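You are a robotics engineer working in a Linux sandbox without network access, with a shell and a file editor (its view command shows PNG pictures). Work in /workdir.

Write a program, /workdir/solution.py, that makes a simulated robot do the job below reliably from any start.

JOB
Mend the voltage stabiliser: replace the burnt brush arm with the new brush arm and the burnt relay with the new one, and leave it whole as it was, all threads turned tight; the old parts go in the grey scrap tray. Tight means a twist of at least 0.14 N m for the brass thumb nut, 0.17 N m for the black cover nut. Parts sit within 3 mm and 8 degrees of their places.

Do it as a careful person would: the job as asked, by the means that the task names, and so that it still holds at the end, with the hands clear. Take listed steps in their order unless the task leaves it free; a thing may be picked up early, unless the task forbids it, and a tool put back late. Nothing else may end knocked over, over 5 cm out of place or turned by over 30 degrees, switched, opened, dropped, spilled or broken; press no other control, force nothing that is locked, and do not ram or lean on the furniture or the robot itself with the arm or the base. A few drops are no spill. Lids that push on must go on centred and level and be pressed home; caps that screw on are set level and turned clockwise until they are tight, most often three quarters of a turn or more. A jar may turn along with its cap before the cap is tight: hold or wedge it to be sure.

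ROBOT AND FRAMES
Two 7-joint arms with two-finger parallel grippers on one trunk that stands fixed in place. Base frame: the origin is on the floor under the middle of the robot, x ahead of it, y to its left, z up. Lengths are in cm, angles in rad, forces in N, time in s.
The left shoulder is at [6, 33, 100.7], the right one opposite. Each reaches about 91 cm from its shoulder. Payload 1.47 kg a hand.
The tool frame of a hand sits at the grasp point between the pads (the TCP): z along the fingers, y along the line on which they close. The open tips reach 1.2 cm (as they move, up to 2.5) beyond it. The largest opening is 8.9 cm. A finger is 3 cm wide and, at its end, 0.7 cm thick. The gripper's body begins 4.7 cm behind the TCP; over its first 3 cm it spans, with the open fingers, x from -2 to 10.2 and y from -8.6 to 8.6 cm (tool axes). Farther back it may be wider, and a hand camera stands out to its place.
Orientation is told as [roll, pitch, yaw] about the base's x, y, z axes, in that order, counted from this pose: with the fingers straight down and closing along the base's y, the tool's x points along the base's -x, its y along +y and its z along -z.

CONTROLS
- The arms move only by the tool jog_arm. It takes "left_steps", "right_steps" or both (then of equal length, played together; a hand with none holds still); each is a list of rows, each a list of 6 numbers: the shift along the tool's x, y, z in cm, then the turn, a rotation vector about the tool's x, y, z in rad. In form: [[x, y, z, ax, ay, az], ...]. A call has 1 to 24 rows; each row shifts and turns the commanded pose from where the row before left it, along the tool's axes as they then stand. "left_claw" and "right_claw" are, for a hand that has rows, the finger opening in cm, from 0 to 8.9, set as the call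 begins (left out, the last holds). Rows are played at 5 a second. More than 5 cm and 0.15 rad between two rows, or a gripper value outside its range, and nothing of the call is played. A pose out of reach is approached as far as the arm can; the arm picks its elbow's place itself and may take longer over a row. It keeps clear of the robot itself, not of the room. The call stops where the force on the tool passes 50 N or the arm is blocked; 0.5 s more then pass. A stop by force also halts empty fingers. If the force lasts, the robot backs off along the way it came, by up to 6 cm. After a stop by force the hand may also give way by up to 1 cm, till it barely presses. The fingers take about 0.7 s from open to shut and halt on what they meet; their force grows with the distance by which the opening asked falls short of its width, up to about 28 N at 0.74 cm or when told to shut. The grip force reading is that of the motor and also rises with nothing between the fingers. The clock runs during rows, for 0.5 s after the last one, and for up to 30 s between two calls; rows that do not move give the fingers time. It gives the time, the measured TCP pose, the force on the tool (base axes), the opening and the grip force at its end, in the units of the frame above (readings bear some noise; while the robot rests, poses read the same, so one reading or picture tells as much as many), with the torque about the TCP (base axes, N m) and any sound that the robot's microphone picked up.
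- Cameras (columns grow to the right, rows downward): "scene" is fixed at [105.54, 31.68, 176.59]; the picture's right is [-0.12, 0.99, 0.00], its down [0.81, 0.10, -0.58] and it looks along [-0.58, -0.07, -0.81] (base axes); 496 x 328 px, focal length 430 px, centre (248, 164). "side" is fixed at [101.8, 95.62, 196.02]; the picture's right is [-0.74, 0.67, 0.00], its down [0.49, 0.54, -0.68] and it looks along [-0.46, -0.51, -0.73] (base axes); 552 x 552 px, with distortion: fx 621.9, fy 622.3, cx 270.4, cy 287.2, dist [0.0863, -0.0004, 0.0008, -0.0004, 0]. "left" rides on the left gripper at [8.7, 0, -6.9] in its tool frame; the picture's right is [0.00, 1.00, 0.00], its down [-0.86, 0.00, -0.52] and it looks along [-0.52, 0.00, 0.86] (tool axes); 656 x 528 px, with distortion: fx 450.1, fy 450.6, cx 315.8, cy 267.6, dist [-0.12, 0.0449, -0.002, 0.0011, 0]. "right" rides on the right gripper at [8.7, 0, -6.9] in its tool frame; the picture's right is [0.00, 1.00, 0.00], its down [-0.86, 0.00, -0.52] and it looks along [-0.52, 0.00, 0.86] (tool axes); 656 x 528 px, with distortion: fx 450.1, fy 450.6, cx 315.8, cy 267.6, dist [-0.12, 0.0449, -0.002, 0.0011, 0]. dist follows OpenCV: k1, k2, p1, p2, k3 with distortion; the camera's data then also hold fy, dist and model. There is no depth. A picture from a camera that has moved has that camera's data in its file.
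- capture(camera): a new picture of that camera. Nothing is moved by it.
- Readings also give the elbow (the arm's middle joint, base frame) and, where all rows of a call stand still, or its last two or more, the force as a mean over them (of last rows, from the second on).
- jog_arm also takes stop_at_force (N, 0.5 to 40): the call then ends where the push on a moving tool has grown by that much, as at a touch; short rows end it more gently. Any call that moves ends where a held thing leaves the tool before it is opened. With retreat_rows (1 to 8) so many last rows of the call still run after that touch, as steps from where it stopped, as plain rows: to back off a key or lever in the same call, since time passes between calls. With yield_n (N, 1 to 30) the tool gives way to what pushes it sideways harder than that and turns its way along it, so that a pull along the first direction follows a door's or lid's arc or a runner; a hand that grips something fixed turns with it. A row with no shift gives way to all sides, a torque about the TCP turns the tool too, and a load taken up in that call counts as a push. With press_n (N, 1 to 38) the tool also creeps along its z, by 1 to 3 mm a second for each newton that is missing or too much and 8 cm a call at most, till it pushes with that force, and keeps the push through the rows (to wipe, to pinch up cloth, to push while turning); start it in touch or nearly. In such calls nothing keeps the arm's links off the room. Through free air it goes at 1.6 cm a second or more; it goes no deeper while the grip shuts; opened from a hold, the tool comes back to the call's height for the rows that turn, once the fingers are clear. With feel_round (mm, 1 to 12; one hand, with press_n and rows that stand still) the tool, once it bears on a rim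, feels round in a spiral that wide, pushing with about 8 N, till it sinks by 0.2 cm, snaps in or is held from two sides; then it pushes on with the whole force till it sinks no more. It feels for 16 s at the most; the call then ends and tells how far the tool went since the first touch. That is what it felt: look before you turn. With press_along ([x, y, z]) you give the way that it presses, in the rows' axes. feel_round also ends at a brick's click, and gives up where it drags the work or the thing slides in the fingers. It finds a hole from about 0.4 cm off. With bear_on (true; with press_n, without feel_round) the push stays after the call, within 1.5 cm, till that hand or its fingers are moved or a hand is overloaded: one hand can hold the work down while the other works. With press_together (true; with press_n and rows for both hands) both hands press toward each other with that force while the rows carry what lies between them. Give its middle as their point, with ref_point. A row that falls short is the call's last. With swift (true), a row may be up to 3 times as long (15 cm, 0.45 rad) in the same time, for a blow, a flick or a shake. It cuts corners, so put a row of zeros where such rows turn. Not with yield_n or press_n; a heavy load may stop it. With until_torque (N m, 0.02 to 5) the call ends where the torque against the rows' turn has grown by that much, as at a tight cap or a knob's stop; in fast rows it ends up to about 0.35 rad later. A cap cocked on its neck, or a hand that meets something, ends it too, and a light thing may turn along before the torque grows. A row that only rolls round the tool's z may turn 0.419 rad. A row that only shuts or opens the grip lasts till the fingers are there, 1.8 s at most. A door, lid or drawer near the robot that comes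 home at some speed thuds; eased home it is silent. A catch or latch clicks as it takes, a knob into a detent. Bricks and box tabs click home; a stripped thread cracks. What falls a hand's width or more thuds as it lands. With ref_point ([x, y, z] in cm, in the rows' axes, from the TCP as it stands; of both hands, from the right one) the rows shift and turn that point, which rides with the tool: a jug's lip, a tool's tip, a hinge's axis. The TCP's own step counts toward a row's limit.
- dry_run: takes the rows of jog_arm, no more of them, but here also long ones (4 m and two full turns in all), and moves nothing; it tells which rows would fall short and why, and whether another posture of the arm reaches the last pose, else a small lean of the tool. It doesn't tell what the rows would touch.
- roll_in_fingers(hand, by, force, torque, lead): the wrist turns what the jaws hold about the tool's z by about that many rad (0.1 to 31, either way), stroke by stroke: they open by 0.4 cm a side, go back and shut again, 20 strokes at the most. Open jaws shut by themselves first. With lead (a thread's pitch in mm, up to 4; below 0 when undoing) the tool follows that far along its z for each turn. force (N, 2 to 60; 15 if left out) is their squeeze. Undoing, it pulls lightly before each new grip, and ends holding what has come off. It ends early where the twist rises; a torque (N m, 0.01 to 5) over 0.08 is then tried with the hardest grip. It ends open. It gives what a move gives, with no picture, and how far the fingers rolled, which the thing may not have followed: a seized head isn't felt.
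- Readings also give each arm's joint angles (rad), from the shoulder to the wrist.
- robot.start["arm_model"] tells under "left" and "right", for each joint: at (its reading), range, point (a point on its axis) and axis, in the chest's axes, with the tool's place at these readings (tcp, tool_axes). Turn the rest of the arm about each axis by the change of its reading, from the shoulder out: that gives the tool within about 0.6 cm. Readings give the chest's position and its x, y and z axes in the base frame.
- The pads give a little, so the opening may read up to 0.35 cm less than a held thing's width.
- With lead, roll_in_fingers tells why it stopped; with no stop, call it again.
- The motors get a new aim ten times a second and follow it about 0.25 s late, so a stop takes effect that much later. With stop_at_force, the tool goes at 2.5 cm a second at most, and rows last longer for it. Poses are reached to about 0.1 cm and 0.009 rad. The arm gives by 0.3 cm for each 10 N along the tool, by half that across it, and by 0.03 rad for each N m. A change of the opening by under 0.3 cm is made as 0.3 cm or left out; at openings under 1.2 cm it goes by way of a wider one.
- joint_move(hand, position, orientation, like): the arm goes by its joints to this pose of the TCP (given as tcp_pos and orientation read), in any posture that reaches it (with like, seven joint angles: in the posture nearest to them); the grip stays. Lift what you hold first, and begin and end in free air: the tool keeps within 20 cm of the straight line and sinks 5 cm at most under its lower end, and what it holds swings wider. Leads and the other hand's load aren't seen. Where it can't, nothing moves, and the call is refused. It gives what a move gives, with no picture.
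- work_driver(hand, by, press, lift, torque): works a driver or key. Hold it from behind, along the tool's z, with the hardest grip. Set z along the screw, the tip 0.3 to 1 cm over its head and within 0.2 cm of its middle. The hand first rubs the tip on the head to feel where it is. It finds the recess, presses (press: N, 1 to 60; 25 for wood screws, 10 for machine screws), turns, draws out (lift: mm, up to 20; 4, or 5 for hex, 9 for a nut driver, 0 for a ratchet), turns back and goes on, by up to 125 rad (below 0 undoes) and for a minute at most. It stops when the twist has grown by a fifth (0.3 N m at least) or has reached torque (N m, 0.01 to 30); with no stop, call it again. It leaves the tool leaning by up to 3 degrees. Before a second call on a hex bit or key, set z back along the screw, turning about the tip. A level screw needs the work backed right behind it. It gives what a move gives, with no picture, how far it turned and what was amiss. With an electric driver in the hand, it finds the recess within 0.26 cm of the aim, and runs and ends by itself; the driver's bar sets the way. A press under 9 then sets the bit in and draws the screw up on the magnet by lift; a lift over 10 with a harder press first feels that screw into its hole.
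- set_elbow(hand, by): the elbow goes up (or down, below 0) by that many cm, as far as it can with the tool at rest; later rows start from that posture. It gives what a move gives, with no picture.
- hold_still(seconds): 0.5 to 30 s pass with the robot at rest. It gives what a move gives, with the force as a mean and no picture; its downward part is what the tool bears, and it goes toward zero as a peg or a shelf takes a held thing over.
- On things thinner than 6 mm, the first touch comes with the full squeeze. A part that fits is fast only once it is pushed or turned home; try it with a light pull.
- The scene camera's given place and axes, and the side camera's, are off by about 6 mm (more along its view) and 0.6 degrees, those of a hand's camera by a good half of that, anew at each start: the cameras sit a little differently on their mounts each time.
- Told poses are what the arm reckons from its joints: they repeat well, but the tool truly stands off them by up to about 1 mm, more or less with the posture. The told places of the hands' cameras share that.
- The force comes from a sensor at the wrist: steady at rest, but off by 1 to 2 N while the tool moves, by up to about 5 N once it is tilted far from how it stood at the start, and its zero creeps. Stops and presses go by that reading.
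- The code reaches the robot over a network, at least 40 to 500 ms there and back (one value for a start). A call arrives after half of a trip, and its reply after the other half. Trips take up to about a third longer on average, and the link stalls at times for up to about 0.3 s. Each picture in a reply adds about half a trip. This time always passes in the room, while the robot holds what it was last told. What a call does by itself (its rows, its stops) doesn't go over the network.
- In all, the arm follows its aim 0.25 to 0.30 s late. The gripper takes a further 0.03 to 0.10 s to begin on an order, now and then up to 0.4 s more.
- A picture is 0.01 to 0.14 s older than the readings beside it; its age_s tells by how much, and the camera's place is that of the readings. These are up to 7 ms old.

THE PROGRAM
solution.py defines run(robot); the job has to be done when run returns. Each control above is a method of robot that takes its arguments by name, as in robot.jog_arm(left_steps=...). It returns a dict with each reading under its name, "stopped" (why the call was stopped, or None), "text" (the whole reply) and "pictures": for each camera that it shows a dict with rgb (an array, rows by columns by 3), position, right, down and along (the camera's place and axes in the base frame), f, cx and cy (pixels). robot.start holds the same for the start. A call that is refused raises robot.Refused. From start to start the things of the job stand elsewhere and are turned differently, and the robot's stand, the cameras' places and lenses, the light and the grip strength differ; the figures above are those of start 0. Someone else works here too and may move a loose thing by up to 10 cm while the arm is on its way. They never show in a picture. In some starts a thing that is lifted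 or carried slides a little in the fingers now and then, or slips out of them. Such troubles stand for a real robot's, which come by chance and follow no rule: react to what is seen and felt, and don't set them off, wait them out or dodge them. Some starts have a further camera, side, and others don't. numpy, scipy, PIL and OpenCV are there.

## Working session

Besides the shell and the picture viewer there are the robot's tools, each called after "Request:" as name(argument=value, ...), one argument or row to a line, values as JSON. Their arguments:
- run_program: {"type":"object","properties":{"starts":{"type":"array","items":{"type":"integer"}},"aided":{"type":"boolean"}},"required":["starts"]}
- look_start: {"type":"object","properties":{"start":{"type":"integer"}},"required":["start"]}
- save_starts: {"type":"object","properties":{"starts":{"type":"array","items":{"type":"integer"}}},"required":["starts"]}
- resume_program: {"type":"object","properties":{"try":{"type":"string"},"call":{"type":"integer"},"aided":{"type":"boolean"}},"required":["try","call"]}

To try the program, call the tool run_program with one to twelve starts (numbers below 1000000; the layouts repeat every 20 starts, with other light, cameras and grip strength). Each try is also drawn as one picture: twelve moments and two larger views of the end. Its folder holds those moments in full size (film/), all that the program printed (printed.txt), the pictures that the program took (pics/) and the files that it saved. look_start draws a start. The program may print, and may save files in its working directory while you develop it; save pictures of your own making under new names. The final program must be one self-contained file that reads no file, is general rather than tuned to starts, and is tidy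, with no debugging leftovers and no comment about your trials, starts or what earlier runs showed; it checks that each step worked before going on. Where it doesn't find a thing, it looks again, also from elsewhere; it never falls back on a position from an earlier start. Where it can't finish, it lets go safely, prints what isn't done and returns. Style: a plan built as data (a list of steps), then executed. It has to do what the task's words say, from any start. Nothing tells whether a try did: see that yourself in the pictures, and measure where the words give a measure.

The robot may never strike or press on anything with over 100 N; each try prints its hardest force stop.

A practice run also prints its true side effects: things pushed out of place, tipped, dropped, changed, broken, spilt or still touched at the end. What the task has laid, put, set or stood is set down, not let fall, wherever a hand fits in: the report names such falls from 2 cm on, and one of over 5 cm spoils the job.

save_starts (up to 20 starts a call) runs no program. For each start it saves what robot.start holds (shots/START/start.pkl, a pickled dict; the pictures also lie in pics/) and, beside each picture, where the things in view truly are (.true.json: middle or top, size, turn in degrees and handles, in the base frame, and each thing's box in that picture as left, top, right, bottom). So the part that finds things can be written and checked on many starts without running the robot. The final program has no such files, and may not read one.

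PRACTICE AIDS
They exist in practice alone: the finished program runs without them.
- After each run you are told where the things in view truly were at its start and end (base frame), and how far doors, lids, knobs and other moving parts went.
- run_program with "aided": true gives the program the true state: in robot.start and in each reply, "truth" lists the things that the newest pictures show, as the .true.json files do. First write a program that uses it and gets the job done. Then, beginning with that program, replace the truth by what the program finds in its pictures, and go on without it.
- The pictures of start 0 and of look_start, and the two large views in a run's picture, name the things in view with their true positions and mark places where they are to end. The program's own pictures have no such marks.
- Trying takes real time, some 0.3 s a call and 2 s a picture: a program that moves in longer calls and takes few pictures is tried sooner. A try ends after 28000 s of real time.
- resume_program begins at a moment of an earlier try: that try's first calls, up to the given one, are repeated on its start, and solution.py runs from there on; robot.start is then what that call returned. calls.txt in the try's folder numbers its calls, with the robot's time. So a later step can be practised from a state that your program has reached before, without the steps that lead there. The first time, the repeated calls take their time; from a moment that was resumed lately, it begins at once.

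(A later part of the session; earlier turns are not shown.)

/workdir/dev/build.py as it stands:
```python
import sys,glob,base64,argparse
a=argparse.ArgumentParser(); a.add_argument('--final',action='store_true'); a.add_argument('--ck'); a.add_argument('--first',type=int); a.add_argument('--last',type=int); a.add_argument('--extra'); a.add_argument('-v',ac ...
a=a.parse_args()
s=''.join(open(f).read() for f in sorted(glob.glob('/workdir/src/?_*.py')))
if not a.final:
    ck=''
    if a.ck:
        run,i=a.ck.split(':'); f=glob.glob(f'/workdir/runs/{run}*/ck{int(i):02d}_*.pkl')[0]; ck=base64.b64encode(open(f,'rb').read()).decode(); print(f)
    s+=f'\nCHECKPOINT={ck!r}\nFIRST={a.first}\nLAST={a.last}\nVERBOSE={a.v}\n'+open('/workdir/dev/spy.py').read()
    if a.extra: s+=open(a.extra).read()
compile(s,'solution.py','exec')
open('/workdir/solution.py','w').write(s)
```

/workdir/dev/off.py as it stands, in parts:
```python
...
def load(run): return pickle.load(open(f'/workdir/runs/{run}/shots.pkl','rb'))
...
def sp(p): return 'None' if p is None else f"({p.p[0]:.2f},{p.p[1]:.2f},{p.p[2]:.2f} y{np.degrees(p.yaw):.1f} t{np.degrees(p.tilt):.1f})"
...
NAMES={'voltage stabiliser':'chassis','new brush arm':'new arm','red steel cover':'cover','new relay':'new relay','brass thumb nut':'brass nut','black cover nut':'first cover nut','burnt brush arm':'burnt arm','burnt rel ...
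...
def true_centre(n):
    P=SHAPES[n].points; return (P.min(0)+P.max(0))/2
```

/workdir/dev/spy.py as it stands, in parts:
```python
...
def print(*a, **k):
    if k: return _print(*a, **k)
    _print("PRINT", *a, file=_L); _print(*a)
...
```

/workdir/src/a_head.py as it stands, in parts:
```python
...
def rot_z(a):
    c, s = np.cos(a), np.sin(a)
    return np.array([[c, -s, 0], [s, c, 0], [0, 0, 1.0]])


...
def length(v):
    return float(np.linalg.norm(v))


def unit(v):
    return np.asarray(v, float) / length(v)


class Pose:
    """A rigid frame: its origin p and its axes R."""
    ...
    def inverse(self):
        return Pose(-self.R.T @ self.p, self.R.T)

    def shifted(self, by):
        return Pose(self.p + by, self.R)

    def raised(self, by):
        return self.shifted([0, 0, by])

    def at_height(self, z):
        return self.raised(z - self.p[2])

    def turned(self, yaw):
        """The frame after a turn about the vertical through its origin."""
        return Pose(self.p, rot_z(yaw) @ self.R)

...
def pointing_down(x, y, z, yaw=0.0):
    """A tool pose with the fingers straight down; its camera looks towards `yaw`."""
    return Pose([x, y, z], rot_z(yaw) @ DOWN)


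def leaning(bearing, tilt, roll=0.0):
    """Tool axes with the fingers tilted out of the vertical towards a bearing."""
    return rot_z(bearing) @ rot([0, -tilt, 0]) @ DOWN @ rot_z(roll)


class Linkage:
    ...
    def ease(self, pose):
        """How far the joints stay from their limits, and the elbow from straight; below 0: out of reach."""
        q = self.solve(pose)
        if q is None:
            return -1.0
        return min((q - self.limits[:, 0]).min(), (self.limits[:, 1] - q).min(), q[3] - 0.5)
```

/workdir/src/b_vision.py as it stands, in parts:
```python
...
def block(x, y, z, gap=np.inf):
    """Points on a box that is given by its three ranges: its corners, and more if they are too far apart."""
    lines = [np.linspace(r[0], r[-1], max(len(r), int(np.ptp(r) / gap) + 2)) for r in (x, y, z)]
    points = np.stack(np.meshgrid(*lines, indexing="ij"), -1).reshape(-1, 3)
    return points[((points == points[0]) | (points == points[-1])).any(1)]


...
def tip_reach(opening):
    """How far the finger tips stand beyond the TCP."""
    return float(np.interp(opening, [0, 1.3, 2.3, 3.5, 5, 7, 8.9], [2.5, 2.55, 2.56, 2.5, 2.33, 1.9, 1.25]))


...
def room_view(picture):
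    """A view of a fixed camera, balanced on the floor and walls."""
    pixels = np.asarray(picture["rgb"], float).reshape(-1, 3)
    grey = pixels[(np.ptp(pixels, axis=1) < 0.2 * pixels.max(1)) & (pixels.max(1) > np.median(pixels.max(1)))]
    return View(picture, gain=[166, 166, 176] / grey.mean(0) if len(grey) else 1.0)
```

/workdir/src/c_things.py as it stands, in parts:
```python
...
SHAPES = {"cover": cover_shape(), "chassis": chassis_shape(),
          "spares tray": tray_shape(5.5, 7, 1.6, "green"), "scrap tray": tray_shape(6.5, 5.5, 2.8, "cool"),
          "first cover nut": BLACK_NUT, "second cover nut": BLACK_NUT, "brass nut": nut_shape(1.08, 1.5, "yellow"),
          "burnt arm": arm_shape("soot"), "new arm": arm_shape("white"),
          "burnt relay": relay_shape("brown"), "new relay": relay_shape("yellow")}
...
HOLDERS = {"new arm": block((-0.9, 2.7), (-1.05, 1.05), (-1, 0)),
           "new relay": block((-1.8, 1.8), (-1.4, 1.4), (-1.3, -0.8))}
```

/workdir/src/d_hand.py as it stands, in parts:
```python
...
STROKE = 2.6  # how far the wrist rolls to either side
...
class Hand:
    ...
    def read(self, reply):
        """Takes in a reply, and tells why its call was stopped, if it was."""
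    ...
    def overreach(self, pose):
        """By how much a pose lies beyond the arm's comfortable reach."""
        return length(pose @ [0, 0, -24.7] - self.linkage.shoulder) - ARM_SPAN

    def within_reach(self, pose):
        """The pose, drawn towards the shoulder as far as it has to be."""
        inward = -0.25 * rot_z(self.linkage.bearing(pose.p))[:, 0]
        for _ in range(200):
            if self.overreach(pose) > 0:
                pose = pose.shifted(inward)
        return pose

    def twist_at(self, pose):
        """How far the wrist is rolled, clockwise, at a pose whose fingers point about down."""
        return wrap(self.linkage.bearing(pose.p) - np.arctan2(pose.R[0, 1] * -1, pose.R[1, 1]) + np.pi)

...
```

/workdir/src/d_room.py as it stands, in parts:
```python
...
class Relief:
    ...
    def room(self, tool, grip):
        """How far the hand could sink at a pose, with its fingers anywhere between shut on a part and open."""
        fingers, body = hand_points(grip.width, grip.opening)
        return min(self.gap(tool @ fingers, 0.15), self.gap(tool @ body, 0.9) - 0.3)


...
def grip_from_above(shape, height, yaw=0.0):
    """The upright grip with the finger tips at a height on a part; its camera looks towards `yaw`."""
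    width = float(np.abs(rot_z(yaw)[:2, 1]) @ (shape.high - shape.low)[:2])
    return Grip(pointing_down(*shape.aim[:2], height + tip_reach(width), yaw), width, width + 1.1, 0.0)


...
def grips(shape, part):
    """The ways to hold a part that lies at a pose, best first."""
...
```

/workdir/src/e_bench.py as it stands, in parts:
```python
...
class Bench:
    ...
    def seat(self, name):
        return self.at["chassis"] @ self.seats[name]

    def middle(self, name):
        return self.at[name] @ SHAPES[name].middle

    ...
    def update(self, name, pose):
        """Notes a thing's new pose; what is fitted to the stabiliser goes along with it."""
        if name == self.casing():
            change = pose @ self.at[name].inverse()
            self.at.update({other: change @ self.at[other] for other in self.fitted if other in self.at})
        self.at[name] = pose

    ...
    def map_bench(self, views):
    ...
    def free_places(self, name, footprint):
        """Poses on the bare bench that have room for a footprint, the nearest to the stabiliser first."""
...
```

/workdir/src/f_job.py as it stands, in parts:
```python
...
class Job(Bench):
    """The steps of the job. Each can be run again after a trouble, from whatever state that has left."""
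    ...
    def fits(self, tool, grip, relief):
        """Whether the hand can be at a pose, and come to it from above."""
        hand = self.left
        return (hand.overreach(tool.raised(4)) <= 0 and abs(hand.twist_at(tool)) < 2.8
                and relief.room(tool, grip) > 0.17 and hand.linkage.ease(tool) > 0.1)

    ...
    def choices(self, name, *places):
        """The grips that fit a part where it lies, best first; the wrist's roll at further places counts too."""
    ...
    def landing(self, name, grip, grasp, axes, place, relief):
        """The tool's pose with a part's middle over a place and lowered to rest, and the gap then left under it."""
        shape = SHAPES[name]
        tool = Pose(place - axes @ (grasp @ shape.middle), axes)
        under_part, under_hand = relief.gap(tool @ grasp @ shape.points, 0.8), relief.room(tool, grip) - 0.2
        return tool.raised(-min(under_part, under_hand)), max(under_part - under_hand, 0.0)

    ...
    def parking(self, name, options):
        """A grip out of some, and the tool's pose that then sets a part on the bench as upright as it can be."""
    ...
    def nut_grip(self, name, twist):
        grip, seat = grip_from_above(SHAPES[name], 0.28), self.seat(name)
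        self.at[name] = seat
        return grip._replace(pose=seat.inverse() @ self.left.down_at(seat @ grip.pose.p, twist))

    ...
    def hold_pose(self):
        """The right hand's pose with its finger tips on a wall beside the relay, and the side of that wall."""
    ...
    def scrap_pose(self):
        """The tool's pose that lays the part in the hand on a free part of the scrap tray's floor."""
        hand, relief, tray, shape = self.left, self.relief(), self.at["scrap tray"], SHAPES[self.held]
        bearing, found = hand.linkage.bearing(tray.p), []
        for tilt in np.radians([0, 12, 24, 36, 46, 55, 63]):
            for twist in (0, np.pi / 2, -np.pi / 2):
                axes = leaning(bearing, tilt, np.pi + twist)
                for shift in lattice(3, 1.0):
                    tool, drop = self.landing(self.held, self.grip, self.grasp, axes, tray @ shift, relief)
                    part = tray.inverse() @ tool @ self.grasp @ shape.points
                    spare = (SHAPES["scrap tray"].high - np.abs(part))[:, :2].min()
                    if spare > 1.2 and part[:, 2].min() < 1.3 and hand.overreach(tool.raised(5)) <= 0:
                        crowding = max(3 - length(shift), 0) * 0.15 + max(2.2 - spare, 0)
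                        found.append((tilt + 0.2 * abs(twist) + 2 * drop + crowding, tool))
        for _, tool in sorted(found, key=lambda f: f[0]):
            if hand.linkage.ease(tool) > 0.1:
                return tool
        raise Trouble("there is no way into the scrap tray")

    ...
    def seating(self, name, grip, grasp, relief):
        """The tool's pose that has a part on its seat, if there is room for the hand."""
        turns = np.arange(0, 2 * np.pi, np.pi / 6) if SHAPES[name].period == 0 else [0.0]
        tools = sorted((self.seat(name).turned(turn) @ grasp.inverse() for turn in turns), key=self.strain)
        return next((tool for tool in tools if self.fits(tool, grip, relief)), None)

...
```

```bash
cd /workdir/dev; cat > p1.py <<'EOF'
from off import *
class R:
    class Refused(Exception): pass
def job_for(s):
    r=R(); r.start=pickle.load(open(f'/workdir/shots/{s}/start.pkl','rb')); job=Job(r)
    T={}
    for f in glob.glob(f'/workdir/shots/{s}/pics/*.true.json'):
        for t in json.load(open(f))['things']: T.setdefault(t['name'],t)
    def pose(n,tn):
        t=T[tn]; Rm=rot_z(np.radians(t['yaw'])); return Pose(np.array(t['centre'])-Rm@true_centre(n),Rm)
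    for tn,n in NAMES.items():
        if n in('chassis','new arm','new relay','spares tray','scrap tray'): job.at[n]=pose(n,tn)
    job.at['chassis']=job.at['chassis'].at_height(76); job.at['cover']=job.at['chassis']
    for n in ('spares tray','scrap tray'): job.at[n]=job.at[n].at_height(76)
    job.at['new arm']=job.at['new arm'].at_height(77.4); job.at['new relay']=job.at['new relay'].at_height(77.7)
    for n in ('new arm','new relay'): job.solids['spares tray'].append(job.at['spares tray'].inverse()@job.at[n]@HOLDERS[n])
    job.at.update({n:job.seat(n) for n in('first cover nut','second cover nut')})
    V=[room_view(r.start['pictures'][c]) for c in('scene','side') if c in r.start['pictures']]
    job.map_bench(V)
    return job,T
def gs(job,part,g):
    t=part@g.pose; return f"[tilt{np.degrees(np.pi-t.tilt):.0f} tw{job.left.twist_at(t):.1f} c{g.cost:.1f} w{g.width} o{g.opening-g.width:.1f} tip{(g.pose@[0,0,tip_reach(g.width)]).round(2)}]"
if __name__=='__main__':
  for s in (map(int,sys.argv[1].split(',')) if len(sys.argv)>1 else range(20)):
    t0=time.time(); job,T=job_for(s); h=job.left; out=[f"== {s} box {sp(job.at['chassis'])}"]
    try:
        cover=job.at['cover']
        tools = [pointing_down(*(cover @ p)) for p in ([7, 4, 16], [-7, -4, 16], [0, 0, 24])]
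        shift = max((h.within_reach(tool).p - tool.p for tool in tools), key=length)
        if shift.any(): out.append(f"shift {shift.round(1)}"); job.update('cover',cover.shifted(shift+0.7*unit(shift)))
        P=job.free_places("cover", block((-8.6, 8.6), (-6.1, 6.1), (0,), 2)); job.reserved['cover']=P[0]; out.append(f"cover->{sp(P[0])} of {len(P)}")
        def park(n,g):
            job.held,job.grip,job.grasp=n,g,g.pose.inverse(); job.fitted.discard(n)
            _,tool=job.parking(n,[(g,job.grasp)]); job.at[n]=tool@job.grasp; job.held=None; out.append(f"{n[:5]}->{sp(job.at[n])} tw{h.twist_at(tool):.1f}")
        for n in('first cover nut','second cover nut'): park(n,job.nut_grip(n,-STROKE))
        g=next(job.choices('cover')); job.fitted.discard('cover'); job.at['cover']=P[0].raised(-.8); 
        job.at.update({name: job.seat(name) for name in ("brass nut", "burnt arm", "burnt relay")})
        park('brass nut',job.nut_grip('brass nut',-STROKE))
        def scrap(n,g):
            job.held,job.grip,job.grasp=n,g,g.pose.inverse(); job.fitted.discard(n)
            tool=job.scrap_pose(); job.at[n]=tool@job.grasp; job.held=None; out.append(f"\n  scrap {n}: tilt{np.degrees(np.pi-tool.tilt):.0f} tw{h.twist_at(tool):.1f} low{(job.at[n]@SHAPES[n].points)[:,2].min()-76:.2f} at{(job.at['scrap tray'].inverse()@job.middle(n)).round(1)}")
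        g=next(job.choices('burnt arm')); out.append('\n  burnt arm '+gs(job,job.at['burnt arm'],g)); scrap('burnt arm',g)
        def fetch(n):
            relief, seats = job.relief(without=n), [job.seat(n)] * bool(SHAPES[n].period)
            g=next((g for g in job.choices(n,*seats) if g.cost < 3 and job.seating(n, g, g.pose.inverse(), relief)), None)
            out.append(f"\n  {n} "+(gs(job,job.at[n],g)+f" seat tw{h.twist_at(job.seating(n,g,g.pose.inverse(),relief)):.1f}" if g else 'NONE')); job.at[n]=job.seat(n); job.fitted.add(n)
        fetch('new arm'); fetch('brass nut')
        pose,side=job.hold_pose(); out.append(f"\n  hold side{side} ease{job.right.linkage.ease(pose):.2f}")
        g=grip_from_above(SHAPES['burnt relay'], 1.0, side * np.pi / 2)._replace(width=2.8, opening=3.8); out.append(gs(job,job.at['burnt relay'],g)+f" room{job.relief('burnt relay').room(job.at['burnt relay']@g.pose,g):.2f}")
        scrap('burnt relay',g)
        if job.at["new relay"].R[:, 0] @ job.at["new arm"].R[:, 0] < 0: job.at["new relay"] = job.at["new relay"].turned(np.pi)
        fetch('new relay'); fetch('cover'); fetch('first cover nut'); fetch('second cover nut')
    except Exception as e:
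        import traceback; out.append('\nFAILED '+traceback.format_exc()[-500:])
    print(' '.join(out),f"{time.time()-t0:.0f}s")
EOF
python p1.py 3,0
```

```text
== 3 box (51.30,30.60,76.00 y-104.0 t0.0) cover->(55.00,56.00,76.00 y-104.0 t0.0) of 1480 first->(63.00,20.00,76.00 y106.3 t0.0) tw0.0 secon->(48.00,14.00,76.00 y75.6 t0.0) tw0.0 brass->(64.00,29.00,76.00 y103.1 t0.0) tw0.0 
  burnt arm [tilt0 tw-1.3 c0.9 w1.6 o1.1 tip[0.7  0.   0.22]] 
  scrap burnt arm: tilt12 tw-0.0 low0.35 at[-1.  -1.   1.9] 
  new arm [tilt0 tw0.6 c0.9 w1.6 o1.1 tip[0.7  0.   0.22]] seat tw1.8 
  brass nut [tilt0 tw0.1 c0.2 w2.16 o1.1 tip[0.   0.   0.25]] seat tw0.1 
  hold side-1 ease0.67 [tilt0 tw0.1 c0.0 w2.8 o1.0 tip[0. 0. 1.]] room-1.00 
  scrap burnt relay: tilt12 tw1.6 low0.54 at[-2.   2.   3.1] 
  new relay [tilt8 tw0.7 c0.5 w2.1 o1.1 tip[0.08 0.   1.06]] seat tw1.7 
  cover [tilt0 tw-0.9 c0.0 w1.4 o2.0 tip[ 0.    0.   10.15]] seat tw-1.4 
  first cover nut [tilt0 tw-0.1 c0.2 w2.34 o1.1 tip[0.  0.  0.2]] seat tw-0.1 
  second cover nut [tilt0 tw-0.2 c0.2 w2.34 o1.1 tip[0.  0.  0.2]] seat tw-0.2 1s
== 0 box (60.10,28.00,76.00 y-65.0 t0.0) cover->(60.00,56.00,76.00 y-65.0 t0.0) of 937 first->(70.00,41.00,76.00 y162.2 t0.0) tw0.0 secon->(50.00,42.00,76.00 y158.0 t0.0) tw0.0 brass->(53.00,12.00,76.00 y124.6 t0.0) tw0.0 
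  burnt arm [tilt0 tw1.1 c0.9 w1.6 o1.1 tip[0.7  0.   0.22]] 
  scrap burnt arm: tilt12 tw0.0 low0.35 at[-1.   1.   1.3] 
  new arm [tilt0 tw0.9 c0.9 w1.6 o1.1 tip[0.7  0.   0.22]] seat tw1.1 
  brass nut [tilt0 tw0.2 c0.2 w2.16 o1.1 tip[0.   0.   0.25]] seat tw0.2 
  hold side-1 ease1.06 [tilt0 tw-0.6 c0.0 w2.8 o1.0 tip[0. 0. 1.]] room-1.00 
  scrap burnt relay: tilt12 tw1.6 low0.35 at[ 1.  -1.   2.9] 
  new relay [tilt8 tw1.0 c0.5 w2.1 o1.1 tip[0.08 0.   1.06]] seat tw1.0 
  cover [tilt0 tw1.5 c0.0 w1.4 o2.0 tip[ 0.    0.   10.15]] seat tw1.0 
  first cover nut [tilt0 tw0.0 c0.2 w2.34 o1.1 tip[0.  0.  0.2]] seat tw0.1 
  second cover nut [tilt0 tw-0.2 c0.2 w2.34 o1.1 tip[0.  0.  0.2]] seat tw-0.2 1s
```

```bash
cd /workdir/dev; python p1.py > /tmp/p1.txt; grep -c FAILED /tmp/p1.txt; grep -A6 FAILED /tmp/p1.txt | head -40; grep "==\|NONE\|hold\|new \|scrap" /tmp/p1.txt | sed 's/,76.00//g; s/ t0.0//g; s/\.00//g' | awk '/==/{printf "\n%s",substr($0,1,75)} /scrap/{printf " | %s %s",$4,$6} /new /{printf " | %s %s %s %s",$2,$3,$4,$NF} /hold/{printf " | %s %s %s",$2,$3,$5}'
```

```text
0

== 0 box (60.10,28 y-65.0) cover->(60,56 y-65.0) of 937 first->(70,41 y162. | tilt12 low0.35 | arm [tilt0 tw0.9 tw1.1 | side-1 ease1.06 tw-0.6 | tilt12 low0.35 | relay [tilt8 tw1.0 tw1.0
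== 1 box (62.20,39 y-134.0) cover->(56,69 y-76.7) of 4 first->(70,27 y73.6) | tilt24 low0.35 | arm [tilt0 tw-0.5 tw0.9 | side-1 ease0.46 tw0.8 | tilt24 low0.35 | relay [tilt0 tw-0.4 tw0.8
== 2 box (51.70,10.10 y-20.0) cover->(46,33 y-77.3) of 4 first->(39,0 y167. | tilt24 low0.35 | arm [tilt0 tw0.7 tw-0.1 | side-1 ease0.77 tw-1.7 | tilt24 low0.35 | relay [tilt8 tw0.7 tw-0.1
== 3 box (51.30,30.60 y-104.0) cover->(55,56 y-104.0) of 1480 first->(63,20 | tilt12 low0.35 | arm [tilt0 tw0.6 tw1.8 | side-1 ease0.67 tw0.1 | tilt12 low0.54 | relay [tilt8 tw0.7 tw1.7
== 4 box (68.20,7.50 y-88.0) shift [-4.3  2.1  0. ] cover->(63,38 y-88.0) o | tilt36 low0.35 | arm NONE  NONE | side-1 ease0.83 tw-0.5 | tilt36 low0.43 | relay [tilt32 tw0.7 tw1.1Traceback (most recent call last):
  File "/workdir/dev/p1.py", line 25, in <module>
    t0=time.time(); job,T=job_for(s); h=job.left; out=[f"== {s} box {sp(job.at['chassis'])}"]
                          ~~~~~~~^^^
  File "/workdir/dev/p1.py", line 12, in job_for
    if n in('chassis','new arm','new relay','spares tray','scrap tray'): job.at[n]=pose(n,tn)
                                                                                   ~~~~^^^^^^
  File "/workdir/dev/p1.py", line 10, in pose
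    t=T[tn]; Rm=rot_z(np.radians(t['yaw'])); return Pose(np.array(t['centre'])-Rm@true_centre(n),Rm)
      ~^^^^
KeyError: 'grey scrap tray'
```

```bash
cd /workdir/dev; python - <<'EOF'
import json,glob
from PIL import Image, ImageDraw
for s in range(20):
    T={}
    for f in glob.glob(f'/workdir/shots/{s}/pics/*.true.json'):
        for t in json.load(open(f))['things']: T.setdefault(t['name'],t)
    print(s,' | '.join(f"{n.split()[-2][:5]} {T[n]['centre'][0]:.0f},{T[n]['centre'][1]:.0f} {T[n]['yaw']:.0f}" if n in T else n+' MISSING' for n in('voltage stabiliser','green spares tray','grey scrap tray','new brush arm','new relay')), [n for n in T if n.split()[-1] not in('nut','arm','relay','cover','stabiliser','tray')])
W=Image.new('RGB',(1400,925))
for s in range(20):
    im=Image.open(f'/workdir/shots/{s}/pics/000_scene.png').convert('RGB').resize((350,231)) if 0 else Image.open(f'/workdir/shots/{s}/pics/000_scene.png').convert('RGB').resize((280,185))
    ImageDraw.Draw(im).text((3,3),str(s),fill=(255,0,0)); W.paste(im,(s%5*280,s//5*185))
W.crop((0,0,1400,740)).save('/workdir/pics/m.png')
EOF
```

```text
0 volta 60,28 -65 | spare 66,3 -81 | scrap 65,-14 -77 | brush 63,2 -81 | new 69,3 -81 ['scrap']
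1 volta 62,39 -134 | spare 63,6 -90 | scrap 69,-13 -114 | brush 60,5 -90 | new 66,6 -90 ['scrap']
2 volta 52,10 -20 | spare 53,-11 -83 | scrap 57,-27 -97 | brush 50,-12 -83 | new 56,-11 -83 ['scrap', 'large screwdriver', 'soldering iron cord']
3 volta 51,31 -104 | spare 54,-2 -72 | scrap 60,-20 -70 | brush 51,-3 -72 | new 57,-1 -72 ['scrap', 'large screwdriver', 'soldering iron cord', 'iron temperature wheel']
4 volta 68,8 -88 | spare 70,-12 -72 | scrap 66,-28 -89 | brush 67,-13 -72 | new 73,-11 -72 ['scrap']
5 volta 62,21 -94 | spare 65,-11 -106 | grey scrap tray MISSING | brush 62,-10 -107 | new 68,-12 -106 ['scrap']
6 volta 52,12 -51 | spare 62,-8 -98 | grey scrap tray MISSING | brush 59,-8 -98 | new 65,-9 -98 ['scrap']
7 volta 56,16 -91 | spare 62,-4 -96 | scrap 49,-23 -65 | brush 58,-4 -96 | new 64,-4 -96 ['scrap']
8 volta 44,4 -51 | spare 56,-15 -96 | scrap 48,-33 -111 | brush 52,-15 -96 | new 58,-15 -96 ['scrap']
9 volta 52,24 -90 | spare 64,-10 -69 | grey scrap tray MISSING | brush 61,-12 -69 | new 66,-9 -69 ['scrap']
10 volta 56,23 -112 | spare 64,2 -87 | scrap 60,-15 -74 | brush 61,2 -87 | new 67,2 -87 ['scrap']
11 volta 41,17 -72 | spare 55,-1 -85 | scrap 49,-18 -109 | brush 52,-1 -85 | new 58,-0 -85 ['scrap', 'large screwdriver', 'soldering iron cord']
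12 volta 46,22 -93 | spare 57,-10 -99 | scrap 46,-26 -99 | brush 54,-10 -99 | new 60,-11 -99 ['scrap', 'steel parts dish', 'soldering iron cord']
13 volta 53,18 -66 | spare 46,-1 -96 | scrap 52,-17 -68 | brush 43,-1 -96 | new 49,-2 -96 ['scrap', 'white solvent dish', 'steel parts dish']
14 volta 55,25 -78 | spare 52,-4 -97 | grey scrap tray MISSING | brush 49,-4 -97 | new 55,-5 -97 ['scrap']
15 volta 46,20 -95 | spare 61,2 -95 | scrap 54,-15 -97 | brush 58,2 -95 | new 64,2 -95 ['scrap']
16 volta 56,20 -113 | spare 61,0 -103 | scrap 51,-17 -97 | brush 58,1 -103 | new 64,-0 -103 ['scrap']
17 volta 57,12 -141 | spare 63,-9 -92 | scrap 58,-24 -112 | brush 60,-9 -92 | new 66,-9 -92 ['scrap']
18 volta 50,37 -110 | spare 46,-2 -76 | scrap 46,-17 -92 | brush 43,-2 -76 | new 49,-1 -76 ['scrap']
19 volta 62,31 -82 | spare 61,-1 -73 | grey scrap tray MISSING | brush 58,-2 -73 | new 64,0 -73 ['scrap']
```

View /workdir/pics/m.png

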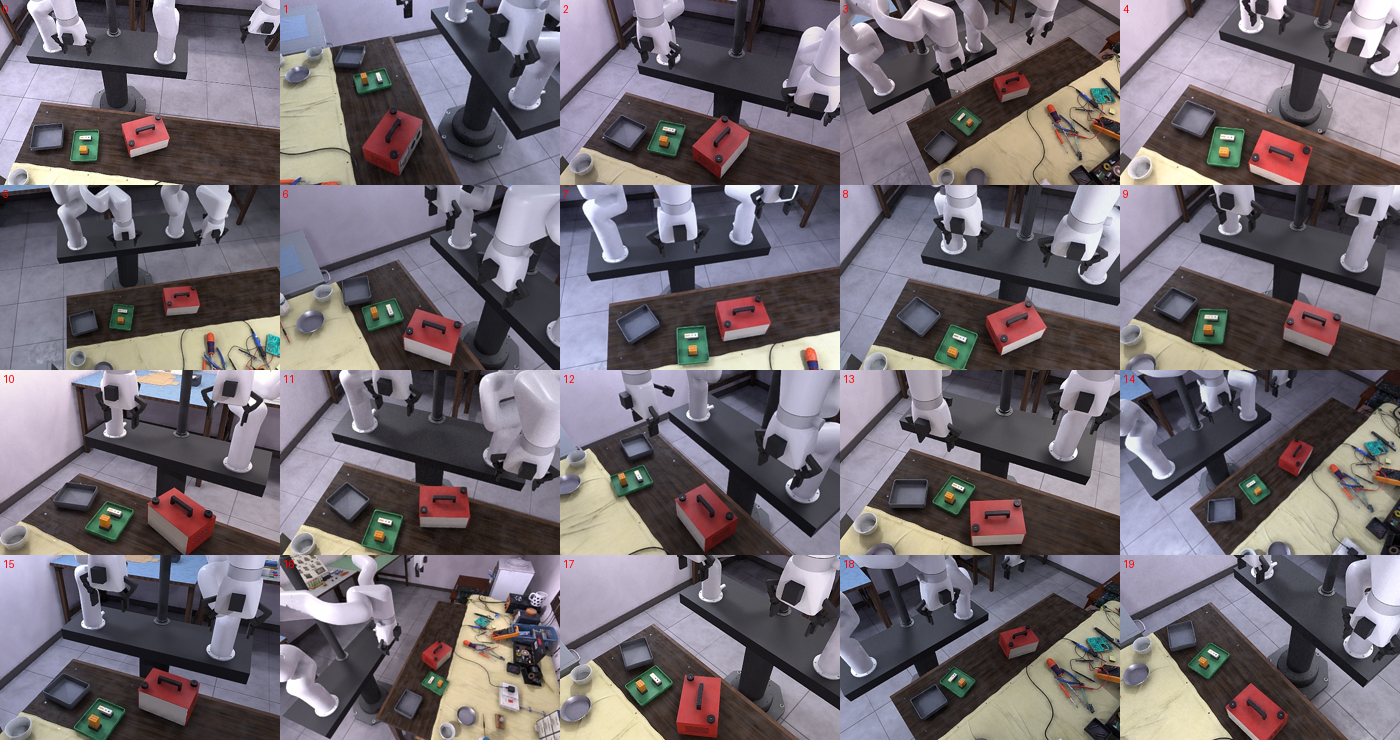

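```bash
cd /workdir/dev; python - <<'EOF'
s=open('p1.py').read()
s=s.replace("    def pose(n,tn):","    T.setdefault('grey scrap tray',dict(centre=[*(T['scrap'].get('centre') or T['scrap'].get('top'))[:2],77.4],yaw=-90))\n    def pose(n,tn):")
s=s.replace("    return job,T\ndef gs","    d=job.grid-job.at['chassis'].p[:2]; job.bare|=((abs(d[...,0])<13)&(d[...,1]>0)&(d[...,1]<45)).astype(np.uint8)\n    return job,T\ndef gs")
open('p1.py','w').write(s)
EOF
cat > p1.sh <<'EOF'
python p1.py > /tmp/p1.txt; grep -c FAILED /tmp/p1.txt; grep -A8 FAILED /tmp/p1.txt | head -40; grep "==\|NONE\|hold\|new \|scrap" /tmp/p1.txt | sed 's/,76.00//g; s/ t0.0//g; s/\.00//g' | awk '/==/{printf "\n%s",substr($0,1,58)} /scrap/{printf " | %s %s",$4,$6} /new /{printf " | %s %s %s %s",$2,$3,$4,$NF} /hold/{printf " | %s %s %s",$2,$3,$5}'
EOF
sh p1.sh
```

```text
1
FAILED ^^^^^^^^^^^^^^^^^
  File "/workdir/dev/p1.py", line 43, in scrap
    tool=job.scrap_pose(); job.at[n]=tool@job.grasp; job.held=None; out.append(f"\n  scrap {n}: tilt{np.degrees(np.pi-tool.tilt):.0f} tw{h.twist_at(tool):.1f} low{(job.at[n]@SHAPES[n].points)[:,2].min()-76:.2f} at{(job.at['scrap tray'].inverse()@job.middle(n)).round(1)}")
  File "/workdir/src/f_job.py", line 300, in scrap_pose
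    raise Trouble("there is no way into the scrap tray")
off.Trouble: there is no way into the scrap tray
 1s
== 6 box (51.70,12.00,76.00 y-51.0 t0.0) cover->(58.00,36.00,76.00 y-51.0 t0.0) of 1758 first->(64.00,20.00,76.00 y171.6 t0.0) tw0.0 secon->(46.00,-3.00,76.00 y143.4 t0.0) tw0.0 brass->(67.00,13.00,76.00 y164.8 t0.0) tw0.0 
  burnt arm [tilt0 tw0.5 c0.9 w1.6 o1.1 tip[0.7  0.   0.22]] 

== 0 box (60.10,28 y-65.0) cover->(60,56 y-65.0) of 937 fi | tilt12 low0.35 | arm [tilt0 tw0.9 tw1.1 | side-1 ease1.06 tw-0.6 | tilt12 low0.35 | relay [tilt8 tw1.0 tw1.0
== 1 box (62.20,39 y-134.0) cover->(61,63 y-162.6) of 317  | tilt24 low0.35 | arm [tilt0 tw-0.5 tw0.9 | side-1 ease0.46 tw0.8 | tilt24 low0.35 | relay [tilt0 tw-0.4 tw0.8
== 2 box (51.70,10.10 y-20.0) cover->(50,33 y-20.0) of 655 | tilt24 low0.35 | arm [tilt0 tw0.7 tw-0.1 | side-1 ease0.77 tw-1.7 | tilt24 low0.35 | relay [tilt8 tw0.7 tw-0.1
== 3 box (51.30,30.60 y-104.0) cover->(55,56 y-104.0) of 1 | tilt12 low0.35 | arm [tilt0 tw0.6 tw1.8 | side-1 ease0.67 tw0.1 | tilt12 low0.54 | relay [tilt8 tw0.7 tw1.7
== 4 box (68.20,7.50 y-88.0) shift [-4.3  2.1  0. ] cover- | tilt36 low0.35 | arm NONE  NONE | side-1 ease0.83 tw-0.5 | tilt36 low0.43 | relay [tilt32 tw0.7 tw1.1
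== 5 box (62.50,21.30 y-94.0) cover->(62,47 y-94.0) of 112 | tilt36 low0.35 | arm [tilt0 tw-0.3 tw-0.1 | side-1 ease1.01 tw-0.2 | 43, scrap | out.append(f"\n {n}: | 300, scrap_pose | no into | no into
== 6 box (51.70,12 y-51.0) cover->(58,36 y-51.0) of 1758 f | tilt36 low0.35 | arm [tilt0 tw1.1 tw0.5 | side-1 ease0.90 tw-1.2 | tilt36 low0.90 | relay [tilt16 tw1.1 tw0.4
== 7 box (56.50,15.90 y-91.0) cover->(56,42 y-91.0) of 855 | tilt0 low0.35 | arm [tilt0 tw1.1 tw1.3 | side-1 ease0.76 tw-0.4 | tilt0 low0.35 | relay [tilt8 tw1.1 tw1.2
== 8 box (44.40,3.60 y-51.0) cover->(48,28 y-22.4) of 2424 | tilt24 low0.35 | arm [tilt0 tw0.9 tw0.3 | side-1 ease0.60 tw-1.4 | tilt24 low0.35 | relay [tilt8 tw0.9 tw0.2
== 9 box (51.70,24.40 y-90.0) cover->(52,50 y-90.0) of 450 | tilt24 low0.35 | arm [tilt0 tw0.5 tw1.4 | side-1 ease0.91 tw-0.3 | tilt36 low0.89 | relay [tilt16 tw0.6 tw1.3
== 10 box (56.30,23.20 y-112.0) cover->(56,50 y-83.4) of 3 | tilt12 low0.35 | arm [tilt0 tw-0.6 tw0.2 | side-1 ease0.74 tw0.1 | tilt12 low0.54 | relay [tilt0 tw-0.5 tw0.1
== 11 box (41.20,17.30 y-72.0) cover->(49,42 y-43.4) of 79 | tilt0 low0.35 | arm [tilt0 tw0.9 tw0.9 | side-1 ease0.82 tw-0.8 | tilt0 low0.35 | relay [tilt8 tw0.9 tw0.7
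== 12 box (46.20,22.10 y-93.0) cover->(48,48 y-93.0) of 52 | tilt0 low0.35 | arm [tilt0 tw1.0 tw1.4 | side-1 ease0.80 tw-0.3 | tilt12 low0.35 | relay [tilt8 tw1.0 tw1.2
== 13 box (52.90,17.60 y-66.0) cover->(49,44 y-66.0) of 12 | tilt0 low0.35 | arm [tilt0 tw0.9 tw0.9 | side-1 ease0.85 tw-0.8 | tilt0 low1.15 | relay [tilt0 tw-0.6 tw-0.8
== 14 box (55,25 y-78.0) cover->(48,50 y-78.0) of 1851 fir | tilt0 low0.35 | arm [tilt0 tw1.0 tw1.2 | side-1 ease0.96 tw-0.5 | tilt0 low1.20 | relay [tilt0 tw-0.5 tw-0.5
== 15 box (46.10,20.10 y-95.0) cover->(48,46 y-95.0) of 41 | tilt0 low0.35 | arm [tilt0 tw1.1 tw1.4 | side-1 ease0.75 tw-0.3 | tilt0 low0.35 | relay [tilt8 tw1.2 tw1.2
== 16 box (56.50,20 y-113.0) cover->(56,48 y-113.0) of 242 | tilt0 low0.35 | arm [tilt0 tw-0.3 tw0.2 | side-1 ease0.85 tw0.1 | tilt0 low0.35 | relay [tilt0 tw-0.3 tw0.1
== 17 box (57.40,12 y-141.0) cover->(56,37 y-141.0) of 235 | tilt24 low0.35 | arm [tilt0 tw-0.6 tw0.5 | side-1 ease1.29 tw0.4 | tilt24 low0.35 | relay [tilt16 tw1.0 tw2.0
== 18 box (49.90,37.20 y-110.0) cover->(49,65 y-110.0) of  | tilt0 low0.35 | arm [tilt0 tw-1.0 tw0.5 | side-1 ease1.01 tw0.3 | tilt0 low1.15 | relay [tilt8 tw0.7 tw1.9
== 19 box (61.50,31.20 y-82.0) cover->(60,57 y-82.0) of 68 | tilt12 low0.35 | arm [tilt0 tw0.7 tw1.4 | side-1 ease1.16 tw-0.3 | tilt24 low0.35 | relay [tilt0 tw-0.8 tw-0.3
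```

```bash
cd /workdir/dev; cat > p2.py <<'EOF'
from p1 import *
for s in range(20):
    job,T=job_for(s); print(s,sp(job.at['scrap tray']),round(length((job.at['scrap tray'].p-job.left.linkage.shoulder)[:2]),1),T['scrap'].get('centre'),job.left.linkage.shoulder) if length((job.at['scrap tray'].p-job.left.linkage.shoulder)[:2])>76 else 0
job,T=job_for(4); h=job.left; job.update('cover',job.at['cover'].shifted([-5,2.4,0])); job.fitted-={'cover','first cover nut','second cover nut','brass nut','burnt arm'}
for n in('cover','first cover nut','second cover nut'): del job.at[n]
n='new arm'; part=job.at[n]; relief=job.relief(without=n)
seen=set()
for g in sorted(grips(SHAPES[n],part),key=lambda g:g.cost):
    t=part@g.pose; s_=job.seat(n)@g.pose
    key=(round(np.degrees(np.pi-t.tilt)),round(h.twist_at(t),1),round(h.overreach(t)/3))
    if key in seen or h.overreach(t)>3: continue
    seen.add(key)
    print(gs(job,part,g),f"over{h.overreach(t.raised(4)):.1f} room{relief.room(t,g):.2f} ease{h.linkage.ease(t):.2f} | seat over{h.overreach(s_.raised(4)):.1f} room{relief.room(s_,g):.2f} tw{h.twist_at(s_):.1f}")
EOF
python p2.py
```

```text
1 (68.70,-13.10,76.00 y-114.0 t0.0) 77.8 None [  6.01  33.   100.7 ]
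2 (56.70,-27.10,76.00 y-97.0 t0.0) 78.6 None [  6.01  32.99 100.7 ]
4 (65.50,-28.40,76.00 y-89.0 t0.0) 85.5 None [  6.02  33.   100.69]
5 (65.30,-30.90,76.00 y-90.0 t0.0) 87.2 None [  5.99  33.   100.71]
6 (66.50,-24.50,76.00 y-90.0 t0.0) 83.5 None [  5.99  33.02 100.7 ]
8 (48.00,-32.70,76.00 y-111.0 t0.0) 78.0 None [  5.99  32.98 100.69]
9 (60.90,-27.60,76.00 y-90.0 t0.0) 81.8 None [  5.98  33.   100.69]
17 (58.10,-24.30,76.00 y-112.0 t0.0) 77.4 None [  6.    33.   100.72]
19 (63.50,-18.90,76.00 y-90.0 t0.0) 77.4 None [  6.02  32.99 100.71]
[tilt8 tw-2.5 c1.5 w1.6 o1.1 tip[0.71 0.   0.4 ]] over2.4 room0.19 ease-1.00 | seat over-9.8 room0.24 tw-2.0
[tilt8 tw0.6 c1.5 w1.6 o1.1 tip[0.71 0.   0.4 ]] over2.4 room0.19 ease-1.00 | seat over-9.8 room0.24 tw1.2
[tilt8 tw-1.0 c2.0 w4.9 o1.1 tip[0.7  0.01 0.4 ]] over3.3 room0.37 ease-1.00 | seat over-11.9 room0.36 tw-0.4
[tilt8 tw2.2 c2.0 w4.9 o1.1 tip[0.7  0.01 0.4 ]] over3.3 room0.37 ease-1.00 | seat over-11.9 room0.36 tw2.8
[tilt16 tw-1.0 c3.0 w4.9 o1.1 tip[ 0.7  -0.04  0.64]] over1.3 room0.59 ease0.14 | seat over-15.4 room0.52 tw-0.4
[tilt16 tw2.2 c3.0 w4.9 o1.1 tip[ 0.7  -0.04  0.64]] over1.3 room0.59 ease0.14 | seat over-15.4 room0.52 tw2.7
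[tilt16 tw-0.9 c3.1 w4.9 o1.1 tip[0.7  0.99 0.68]] over1.8 room0.27 ease-1.00 | seat over-14.4 room0.32 tw-0.4
[tilt16 tw2.2 c3.1 w4.9 o1.1 tip[0.7  0.99 0.68]] over1.8 room0.27 ease-1.00 | seat over-14.4 room0.32 tw2.8
[tilt16 tw-2.5 c3.2 w1.6 o1.1 tip[2.12 0.   0.62]] over0.5 room0.20 ease0.28 | seat over-10.6 room0.25 tw-2.0
[tilt16 tw0.6 c3.2 w1.6 o1.1 tip[2.12 0.   0.62]] over0.5 room0.20 ease0.28 | seat over-10.6 room0.25 tw1.2
[tilt24 tw-1.0 c3.4 w4.9 o1.1 tip[0.7  0.95 0.82]] over-0.1 room0.21 ease0.34 | seat over-17.8 room0.26 tw-0.4
[tilt24 tw2.2 c3.4 w4.9 o1.1 tip[0.7  0.95 0.82]] over-0.1 room0.21 ease0.34 | seat over-17.8 room0.26 tw2.8
[tilt16 tw-0.9 c3.7 w4.9 o1.1 tip[0.7  0.92 0.92]] over1.8 room0.62 ease-1.00 | seat over-14.5 room0.56 tw-0.4
[tilt24 tw-0.9 c3.8 w4.9 o1.1 tip[0.7  1.39 0.81]] over0.1 room0.20 ease0.31 | seat over-17.4 room0.25 tw-0.4
[tilt32 tw-1.0 c4.1 w4.9 o1.1 tip[0.7  1.34 1.  ]] over-1.6 room0.21 ease0.48 | seat over-20.7 room0.26 tw-0.4
[tilt32 tw2.2 c4.1 w4.9 o1.1 tip[0.7  1.34 1.  ]] over-1.6 room0.21 ease0.48 | seat over-20.7 room0.26 tw2.8
[tilt40 tw2.2 c4.5 w4.9 o1.1 tip[0.7  1.25 1.19]] over-3.0 room0.22 ease0.58 | seat over-23.7 room-0.65 tw2.8
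[tilt48 tw2.2 c4.7 w4.9 o1.1 tip[0.7  0.56 1.34]] over-4.4 room-0.42 ease0.65 | seat over-27.0 room-1.17 tw2.7
[tilt56 tw2.2 c4.8 w4.9 o1.1 tip[0.7  1.11 1.44]] over-5.0 room-1.98 ease0.66 | seat over-28.6 room-1.80 tw2.7
[tilt64 tw2.2 c4.8 w4.9 o1.1 tip[0.7  1.06 1.54]] over-5.4 room-3.44 ease0.67 | seat over-30.2 room-2.78 tw2.7
```

```bash
cd /workdir; python - <<'EOF'
import re
def sub(f,a,b,n=1):
    s=open(f).read(); assert s.count(a)>=1,(f,a); open(f,'w').write(s.replace(a,b))
sub('src/f_job.py',"return (hand.overreach(tool.raised(4)) <= 0 and","return (hand.overreach(tool.raised(4)) <= 0.6 and")
sub('src/f_job.py',"g.cost < 3 and","g.cost < 3.3 and")
sub('dev/p1.py',"g.cost < 3 and","g.cost < 3.3 and")
sub('src/f_job.py',"part[:, 2].min() < 1.3 and hand.overreach(tool.raised(5)) <= 0:","part[:, 2].min() < 2.1 and hand.overreach(tool.raised(5)) <= 0.6:")
EOF
cat > dev/sub.py <<'EOF'
def sub(f,a,b):
    f=f if '/' in f else __import__('glob').glob(f'/workdir/src/{f}*.py')[0]
    s=open(f).read(); assert s.count(a)==1,(f,s.count(a),a); open(f,'w').write(s.replace(a,b))
EOF
cd dev; python p1.py 4,5,6 | grep -v "nut \|cover \["; cd ..; python dev/build.py
```

```text
== 4 box (68.20,7.50,76.00 y-88.0 t0.0) shift [-4.3  2.1  0. ] cover->(63.00,36.00,76.00 y-88.0 t0.0) of 1285 first->(56.00,-5.00,76.00 y65.9 t0.0) tw0.8 secon->(54.00,22.00,76.00 y-95.3 t0.0) tw-2.4 brass->(53.00,7.00,76.00 y-23.8 t0.0) tw2.4 
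  burnt arm [tilt0 tw1.2 c0.9 w1.6 o1.1 tip[0.7  0.   0.22]] 
  scrap burnt arm: tilt36 tw-0.0 low0.35 at[ 2.  -0.   2.2] 
  new arm [tilt16 tw0.6 c3.2 w1.6 o1.1 tip[2.12 0.   0.62]] seat tw1.2 
  hold side-1 ease0.83 [tilt0 tw-0.5 c0.0 w2.8 o1.0 tip[0. 0. 1.]] room1.00 
  scrap burnt relay: tilt36 tw1.6 low0.43 at[-1.   1.   2.9] 
  new relay [tilt32 tw0.7 c2.6 w2.1 o0.6 tip[0.64 0.   1.58]] seat tw1.1 
== 5 box (62.50,21.30,76.00 y-94.0 t0.0) cover->(62.00,47.00,76.00 y-94.0 t0.0) of 1127 first->(58.00,5.00,76.00 y106.3 t0.0) tw0.0 secon->(50.00,24.00,76.00 y18.6 t0.0) tw1.6 brass->(50.00,12.00,76.00 y8.9 t0.0) tw1.6 
  burnt arm [tilt0 tw1.5 c0.9 w1.6 o1.1 tip[0.7  0.   0.22]] 
  scrap burnt arm: tilt36 tw0.0 low0.35 at[-1.  -0.   2.2] 
  new arm [tilt0 tw-0.3 c1.2 w4.9 o1.1 tip[0.7  0.   0.22]] seat tw-0.1 
  hold side-1 ease1.01 [tilt0 tw-0.2 c0.0 w2.8 o1.0 tip[0. 0. 1.]] room-1.00 
FAILED ^^^^^^^^^^^^^^^^^
  File "/workdir/dev/p1.py", line 43, in scrap
    tool=job.scrap_pose(); job.at[n]=tool@job.grasp; job.held=None; out.append(f"\n  scrap {n}: tilt{np.degrees(np.pi-tool.tilt):.0f} tw{h.twist_at(tool):.1f} low{(job.at[n]@SHAPES[n].points)[:,2].min()-76:.2f} at{(job.at['scrap tray'].inverse()@job.middle(n)).round(1)}")
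  File "/workdir/src/f_job.py", line 300, in scrap_pose
    raise Trouble("there is no way into the scrap tray")
off.Trouble: there is no way into the scrap tray
 1s
== 6 box (51.70,12.00,76.00 y-51.0 t0.0) cover->(58.00,36.00,76.00 y-51.0 t0.0) of 1758 first->(64.00,20.00,76.00 y171.6 t0.0) tw0.0 secon->(46.00,-3.00,76.00 y143.4 t0.0) tw0.0 brass->(67.00,13.00,76.00 y164.8 t0.0) tw0.0 
  burnt arm [tilt0 tw0.5 c0.9 w1.6 o1.1 tip[0.7  0.   0.22]] 
  scrap burnt arm: tilt24 tw0.0 low0.35 at[-1.   0.   1.8] 
  new arm [tilt0 tw1.1 c0.9 w1.6 o1.1 tip[0.7  0.   0.22]] seat tw0.5 
  hold side-1 ease0.90 [tilt0 tw-1.2 c0.0 w2.8 o1.0 tip[0. 0. 1.]] room1.00 
  scrap burnt relay: tilt36 tw1.5 low0.89 at[ 3.  -0.   3.3] 
  new relay [tilt8 tw1.1 c0.5 w2.1 o1.1 tip[0.08 0.   1.06]] seat tw0.4 
```

```bash
cd /workdir/dev; cat > p2.py <<'EOF'
from p1 import *
job,T=job_for(5); h=hand=job.left
for n in('cover','first cover nut','second cover nut'): del job.at[n]
n='burnt relay'; job.at[n]=job.seat(n); g=grip_from_above(SHAPES['burnt relay'], 1.0, -np.pi / 2)._replace(width=2.8, opening=3.8)
job.held,job.grip,job.grasp=n,g,g.pose.inverse(); self=job
relief, tray, shape = self.relief(), self.at["scrap tray"], SHAPES[self.held]
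bearing=hand.linkage.bearing(tray.p)
for tilt in np.radians([24, 36, 46, 55, 63]):
    for twist in (0, np.pi / 2, -np.pi / 2):
        axes = leaning(bearing, tilt, np.pi + twist); o=[]
        for shift in ([0,0,0],[-2,-2,0],[-1,-1,0],[1,1,0]):
            tool, drop = self.landing(self.held, self.grip, self.grasp, axes, tray @ shift, relief)
            part = tray.inverse() @ tool @ self.grasp @ shape.points
            spare = (SHAPES["scrap tray"].high - np.abs(part))[:, :2].min()
            o.append(f"d{drop:.1f} s{spare:.1f} l{part[:,2].min():.1f} o{hand.overreach(tool.raised(5)):.1f} e{hand.linkage.ease(tool):.2f}")
        print(round(np.degrees(tilt)),round(twist,1),' | '.join(o))
EOF
python p2.py
```

```text
24 0 d0.0 s3.4 l0.3 o5.7 e-1.00 | d1.5 s1.4 l1.8 o3.1 e-1.00 | d0.0 s2.4 l0.3 o4.3 e-1.00 | d0.0 s2.4 l0.3 o7.1 e-1.00
24 1.6 d0.0 s3.4 l0.3 o5.7 e-1.00 | d1.4 s1.4 l1.7 o3.1 e-1.00 | d0.0 s2.4 l0.3 o4.3 e-1.00 | d0.0 s2.4 l0.3 o7.1 e-1.00
24 -1.6 d0.0 s3.4 l0.3 o5.7 e-1.00 | d1.4 s1.4 l1.7 o3.1 e-1.00 | d0.0 s2.4 l0.3 o4.3 e-1.00 | d0.0 s2.4 l0.3 o7.1 e-1.00
36 0 d0.0 s3.2 l0.3 o0.7 e-1.00 | d1.5 s1.2 l1.9 o-2.0 e0.42 | d0.2 s2.2 l0.6 o-0.7 e0.19 | d0.0 s2.2 l0.3 o2.1 e-1.00
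36 1.6 d0.0 s3.3 l0.3 o0.7 e-1.00 | d1.6 s1.3 l1.9 o-2.0 e0.43 | d0.4 s2.3 l0.8 o-0.7 e0.20 | d0.0 s2.3 l0.3 o2.1 e-1.00
36 -1.6 d0.0 s3.3 l0.3 o0.7 e-1.00 | d1.6 s1.3 l1.9 o-2.0 e0.42 | d0.4 s2.3 l0.8 o-0.7 e0.20 | d0.0 s2.3 l0.3 o2.1 e-1.00
46 0 d0.0 s3.2 l0.3 o-2.9 e0.31 | d1.5 s1.2 l2.0 o-5.7 e0.64 | d0.8 s2.2 l1.2 o-4.3 e0.50 | d0.0 s2.2 l0.3 o-1.5 e-1.00
46 1.6 d0.8 s3.3 l1.2 o-2.9 e0.34 | d2.1 s1.3 l2.5 o-5.7 e0.65 | d1.4 s2.3 l1.8 o-4.3 e0.52 | d0.6 s2.3 l0.9 o-1.5 e0.02
46 -1.6 d0.8 s3.3 l1.2 o-2.9 e0.34 | d2.1 s1.3 l2.5 o-5.7 e0.65 | d1.4 s2.3 l1.8 o-4.3 e0.52 | d0.6 s2.3 l0.9 o-1.5 e0.01
55 0 d0.6 s3.1 l0.9 o-5.6 e0.45 | d1.4 s1.1 l2.3 o-8.4 e0.73 | d1.2 s2.1 l1.6 o-7.0 e0.61 | d0.0 s2.1 l0.3 o-4.1 e0.25
55 1.6 d1.9 s3.3 l2.2 o-5.6 e0.49 | d2.2 s1.3 l3.1 o-8.4 e0.75 | d2.3 s2.3 l2.7 o-7.0 e0.63 | d1.9 s2.3 l2.2 o-4.2 e0.31
55 -1.6 d1.9 s3.3 l2.2 o-5.6 e0.49 | d2.2 s1.3 l3.1 o-8.4 e0.75 | d2.3 s2.3 l2.7 o-7.0 e0.63 | d1.9 s2.3 l2.2 o-4.2 e0.31
63 0 d1.1 s3.1 l1.4 o-7.3 e0.48 | d1.1 s1.1 l2.4 o-10.2 e0.74 | d1.6 s2.1 l2.0 o-8.8 e0.62 | d0.5 s2.1 l0.9 o-5.9 e0.28
63 1.6 d3.1 s3.3 l3.4 o-7.5 e0.54 | d2.1 s1.3 l3.4 o-10.3 e0.77 | d3.0 s2.3 l3.4 o-8.9 e0.66 | d3.1 s2.3 l3.4 o-6.1 e0.38
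63 -1.6 d3.1 s3.3 l3.4 o-7.5 e0.54 | d2.1 s1.3 l3.4 o-10.3 e0.77 | d3.0 s2.3 l3.4 o-8.9 e0.66 | d3.1 s2.3 l3.4 o-6.1 e0.38
```

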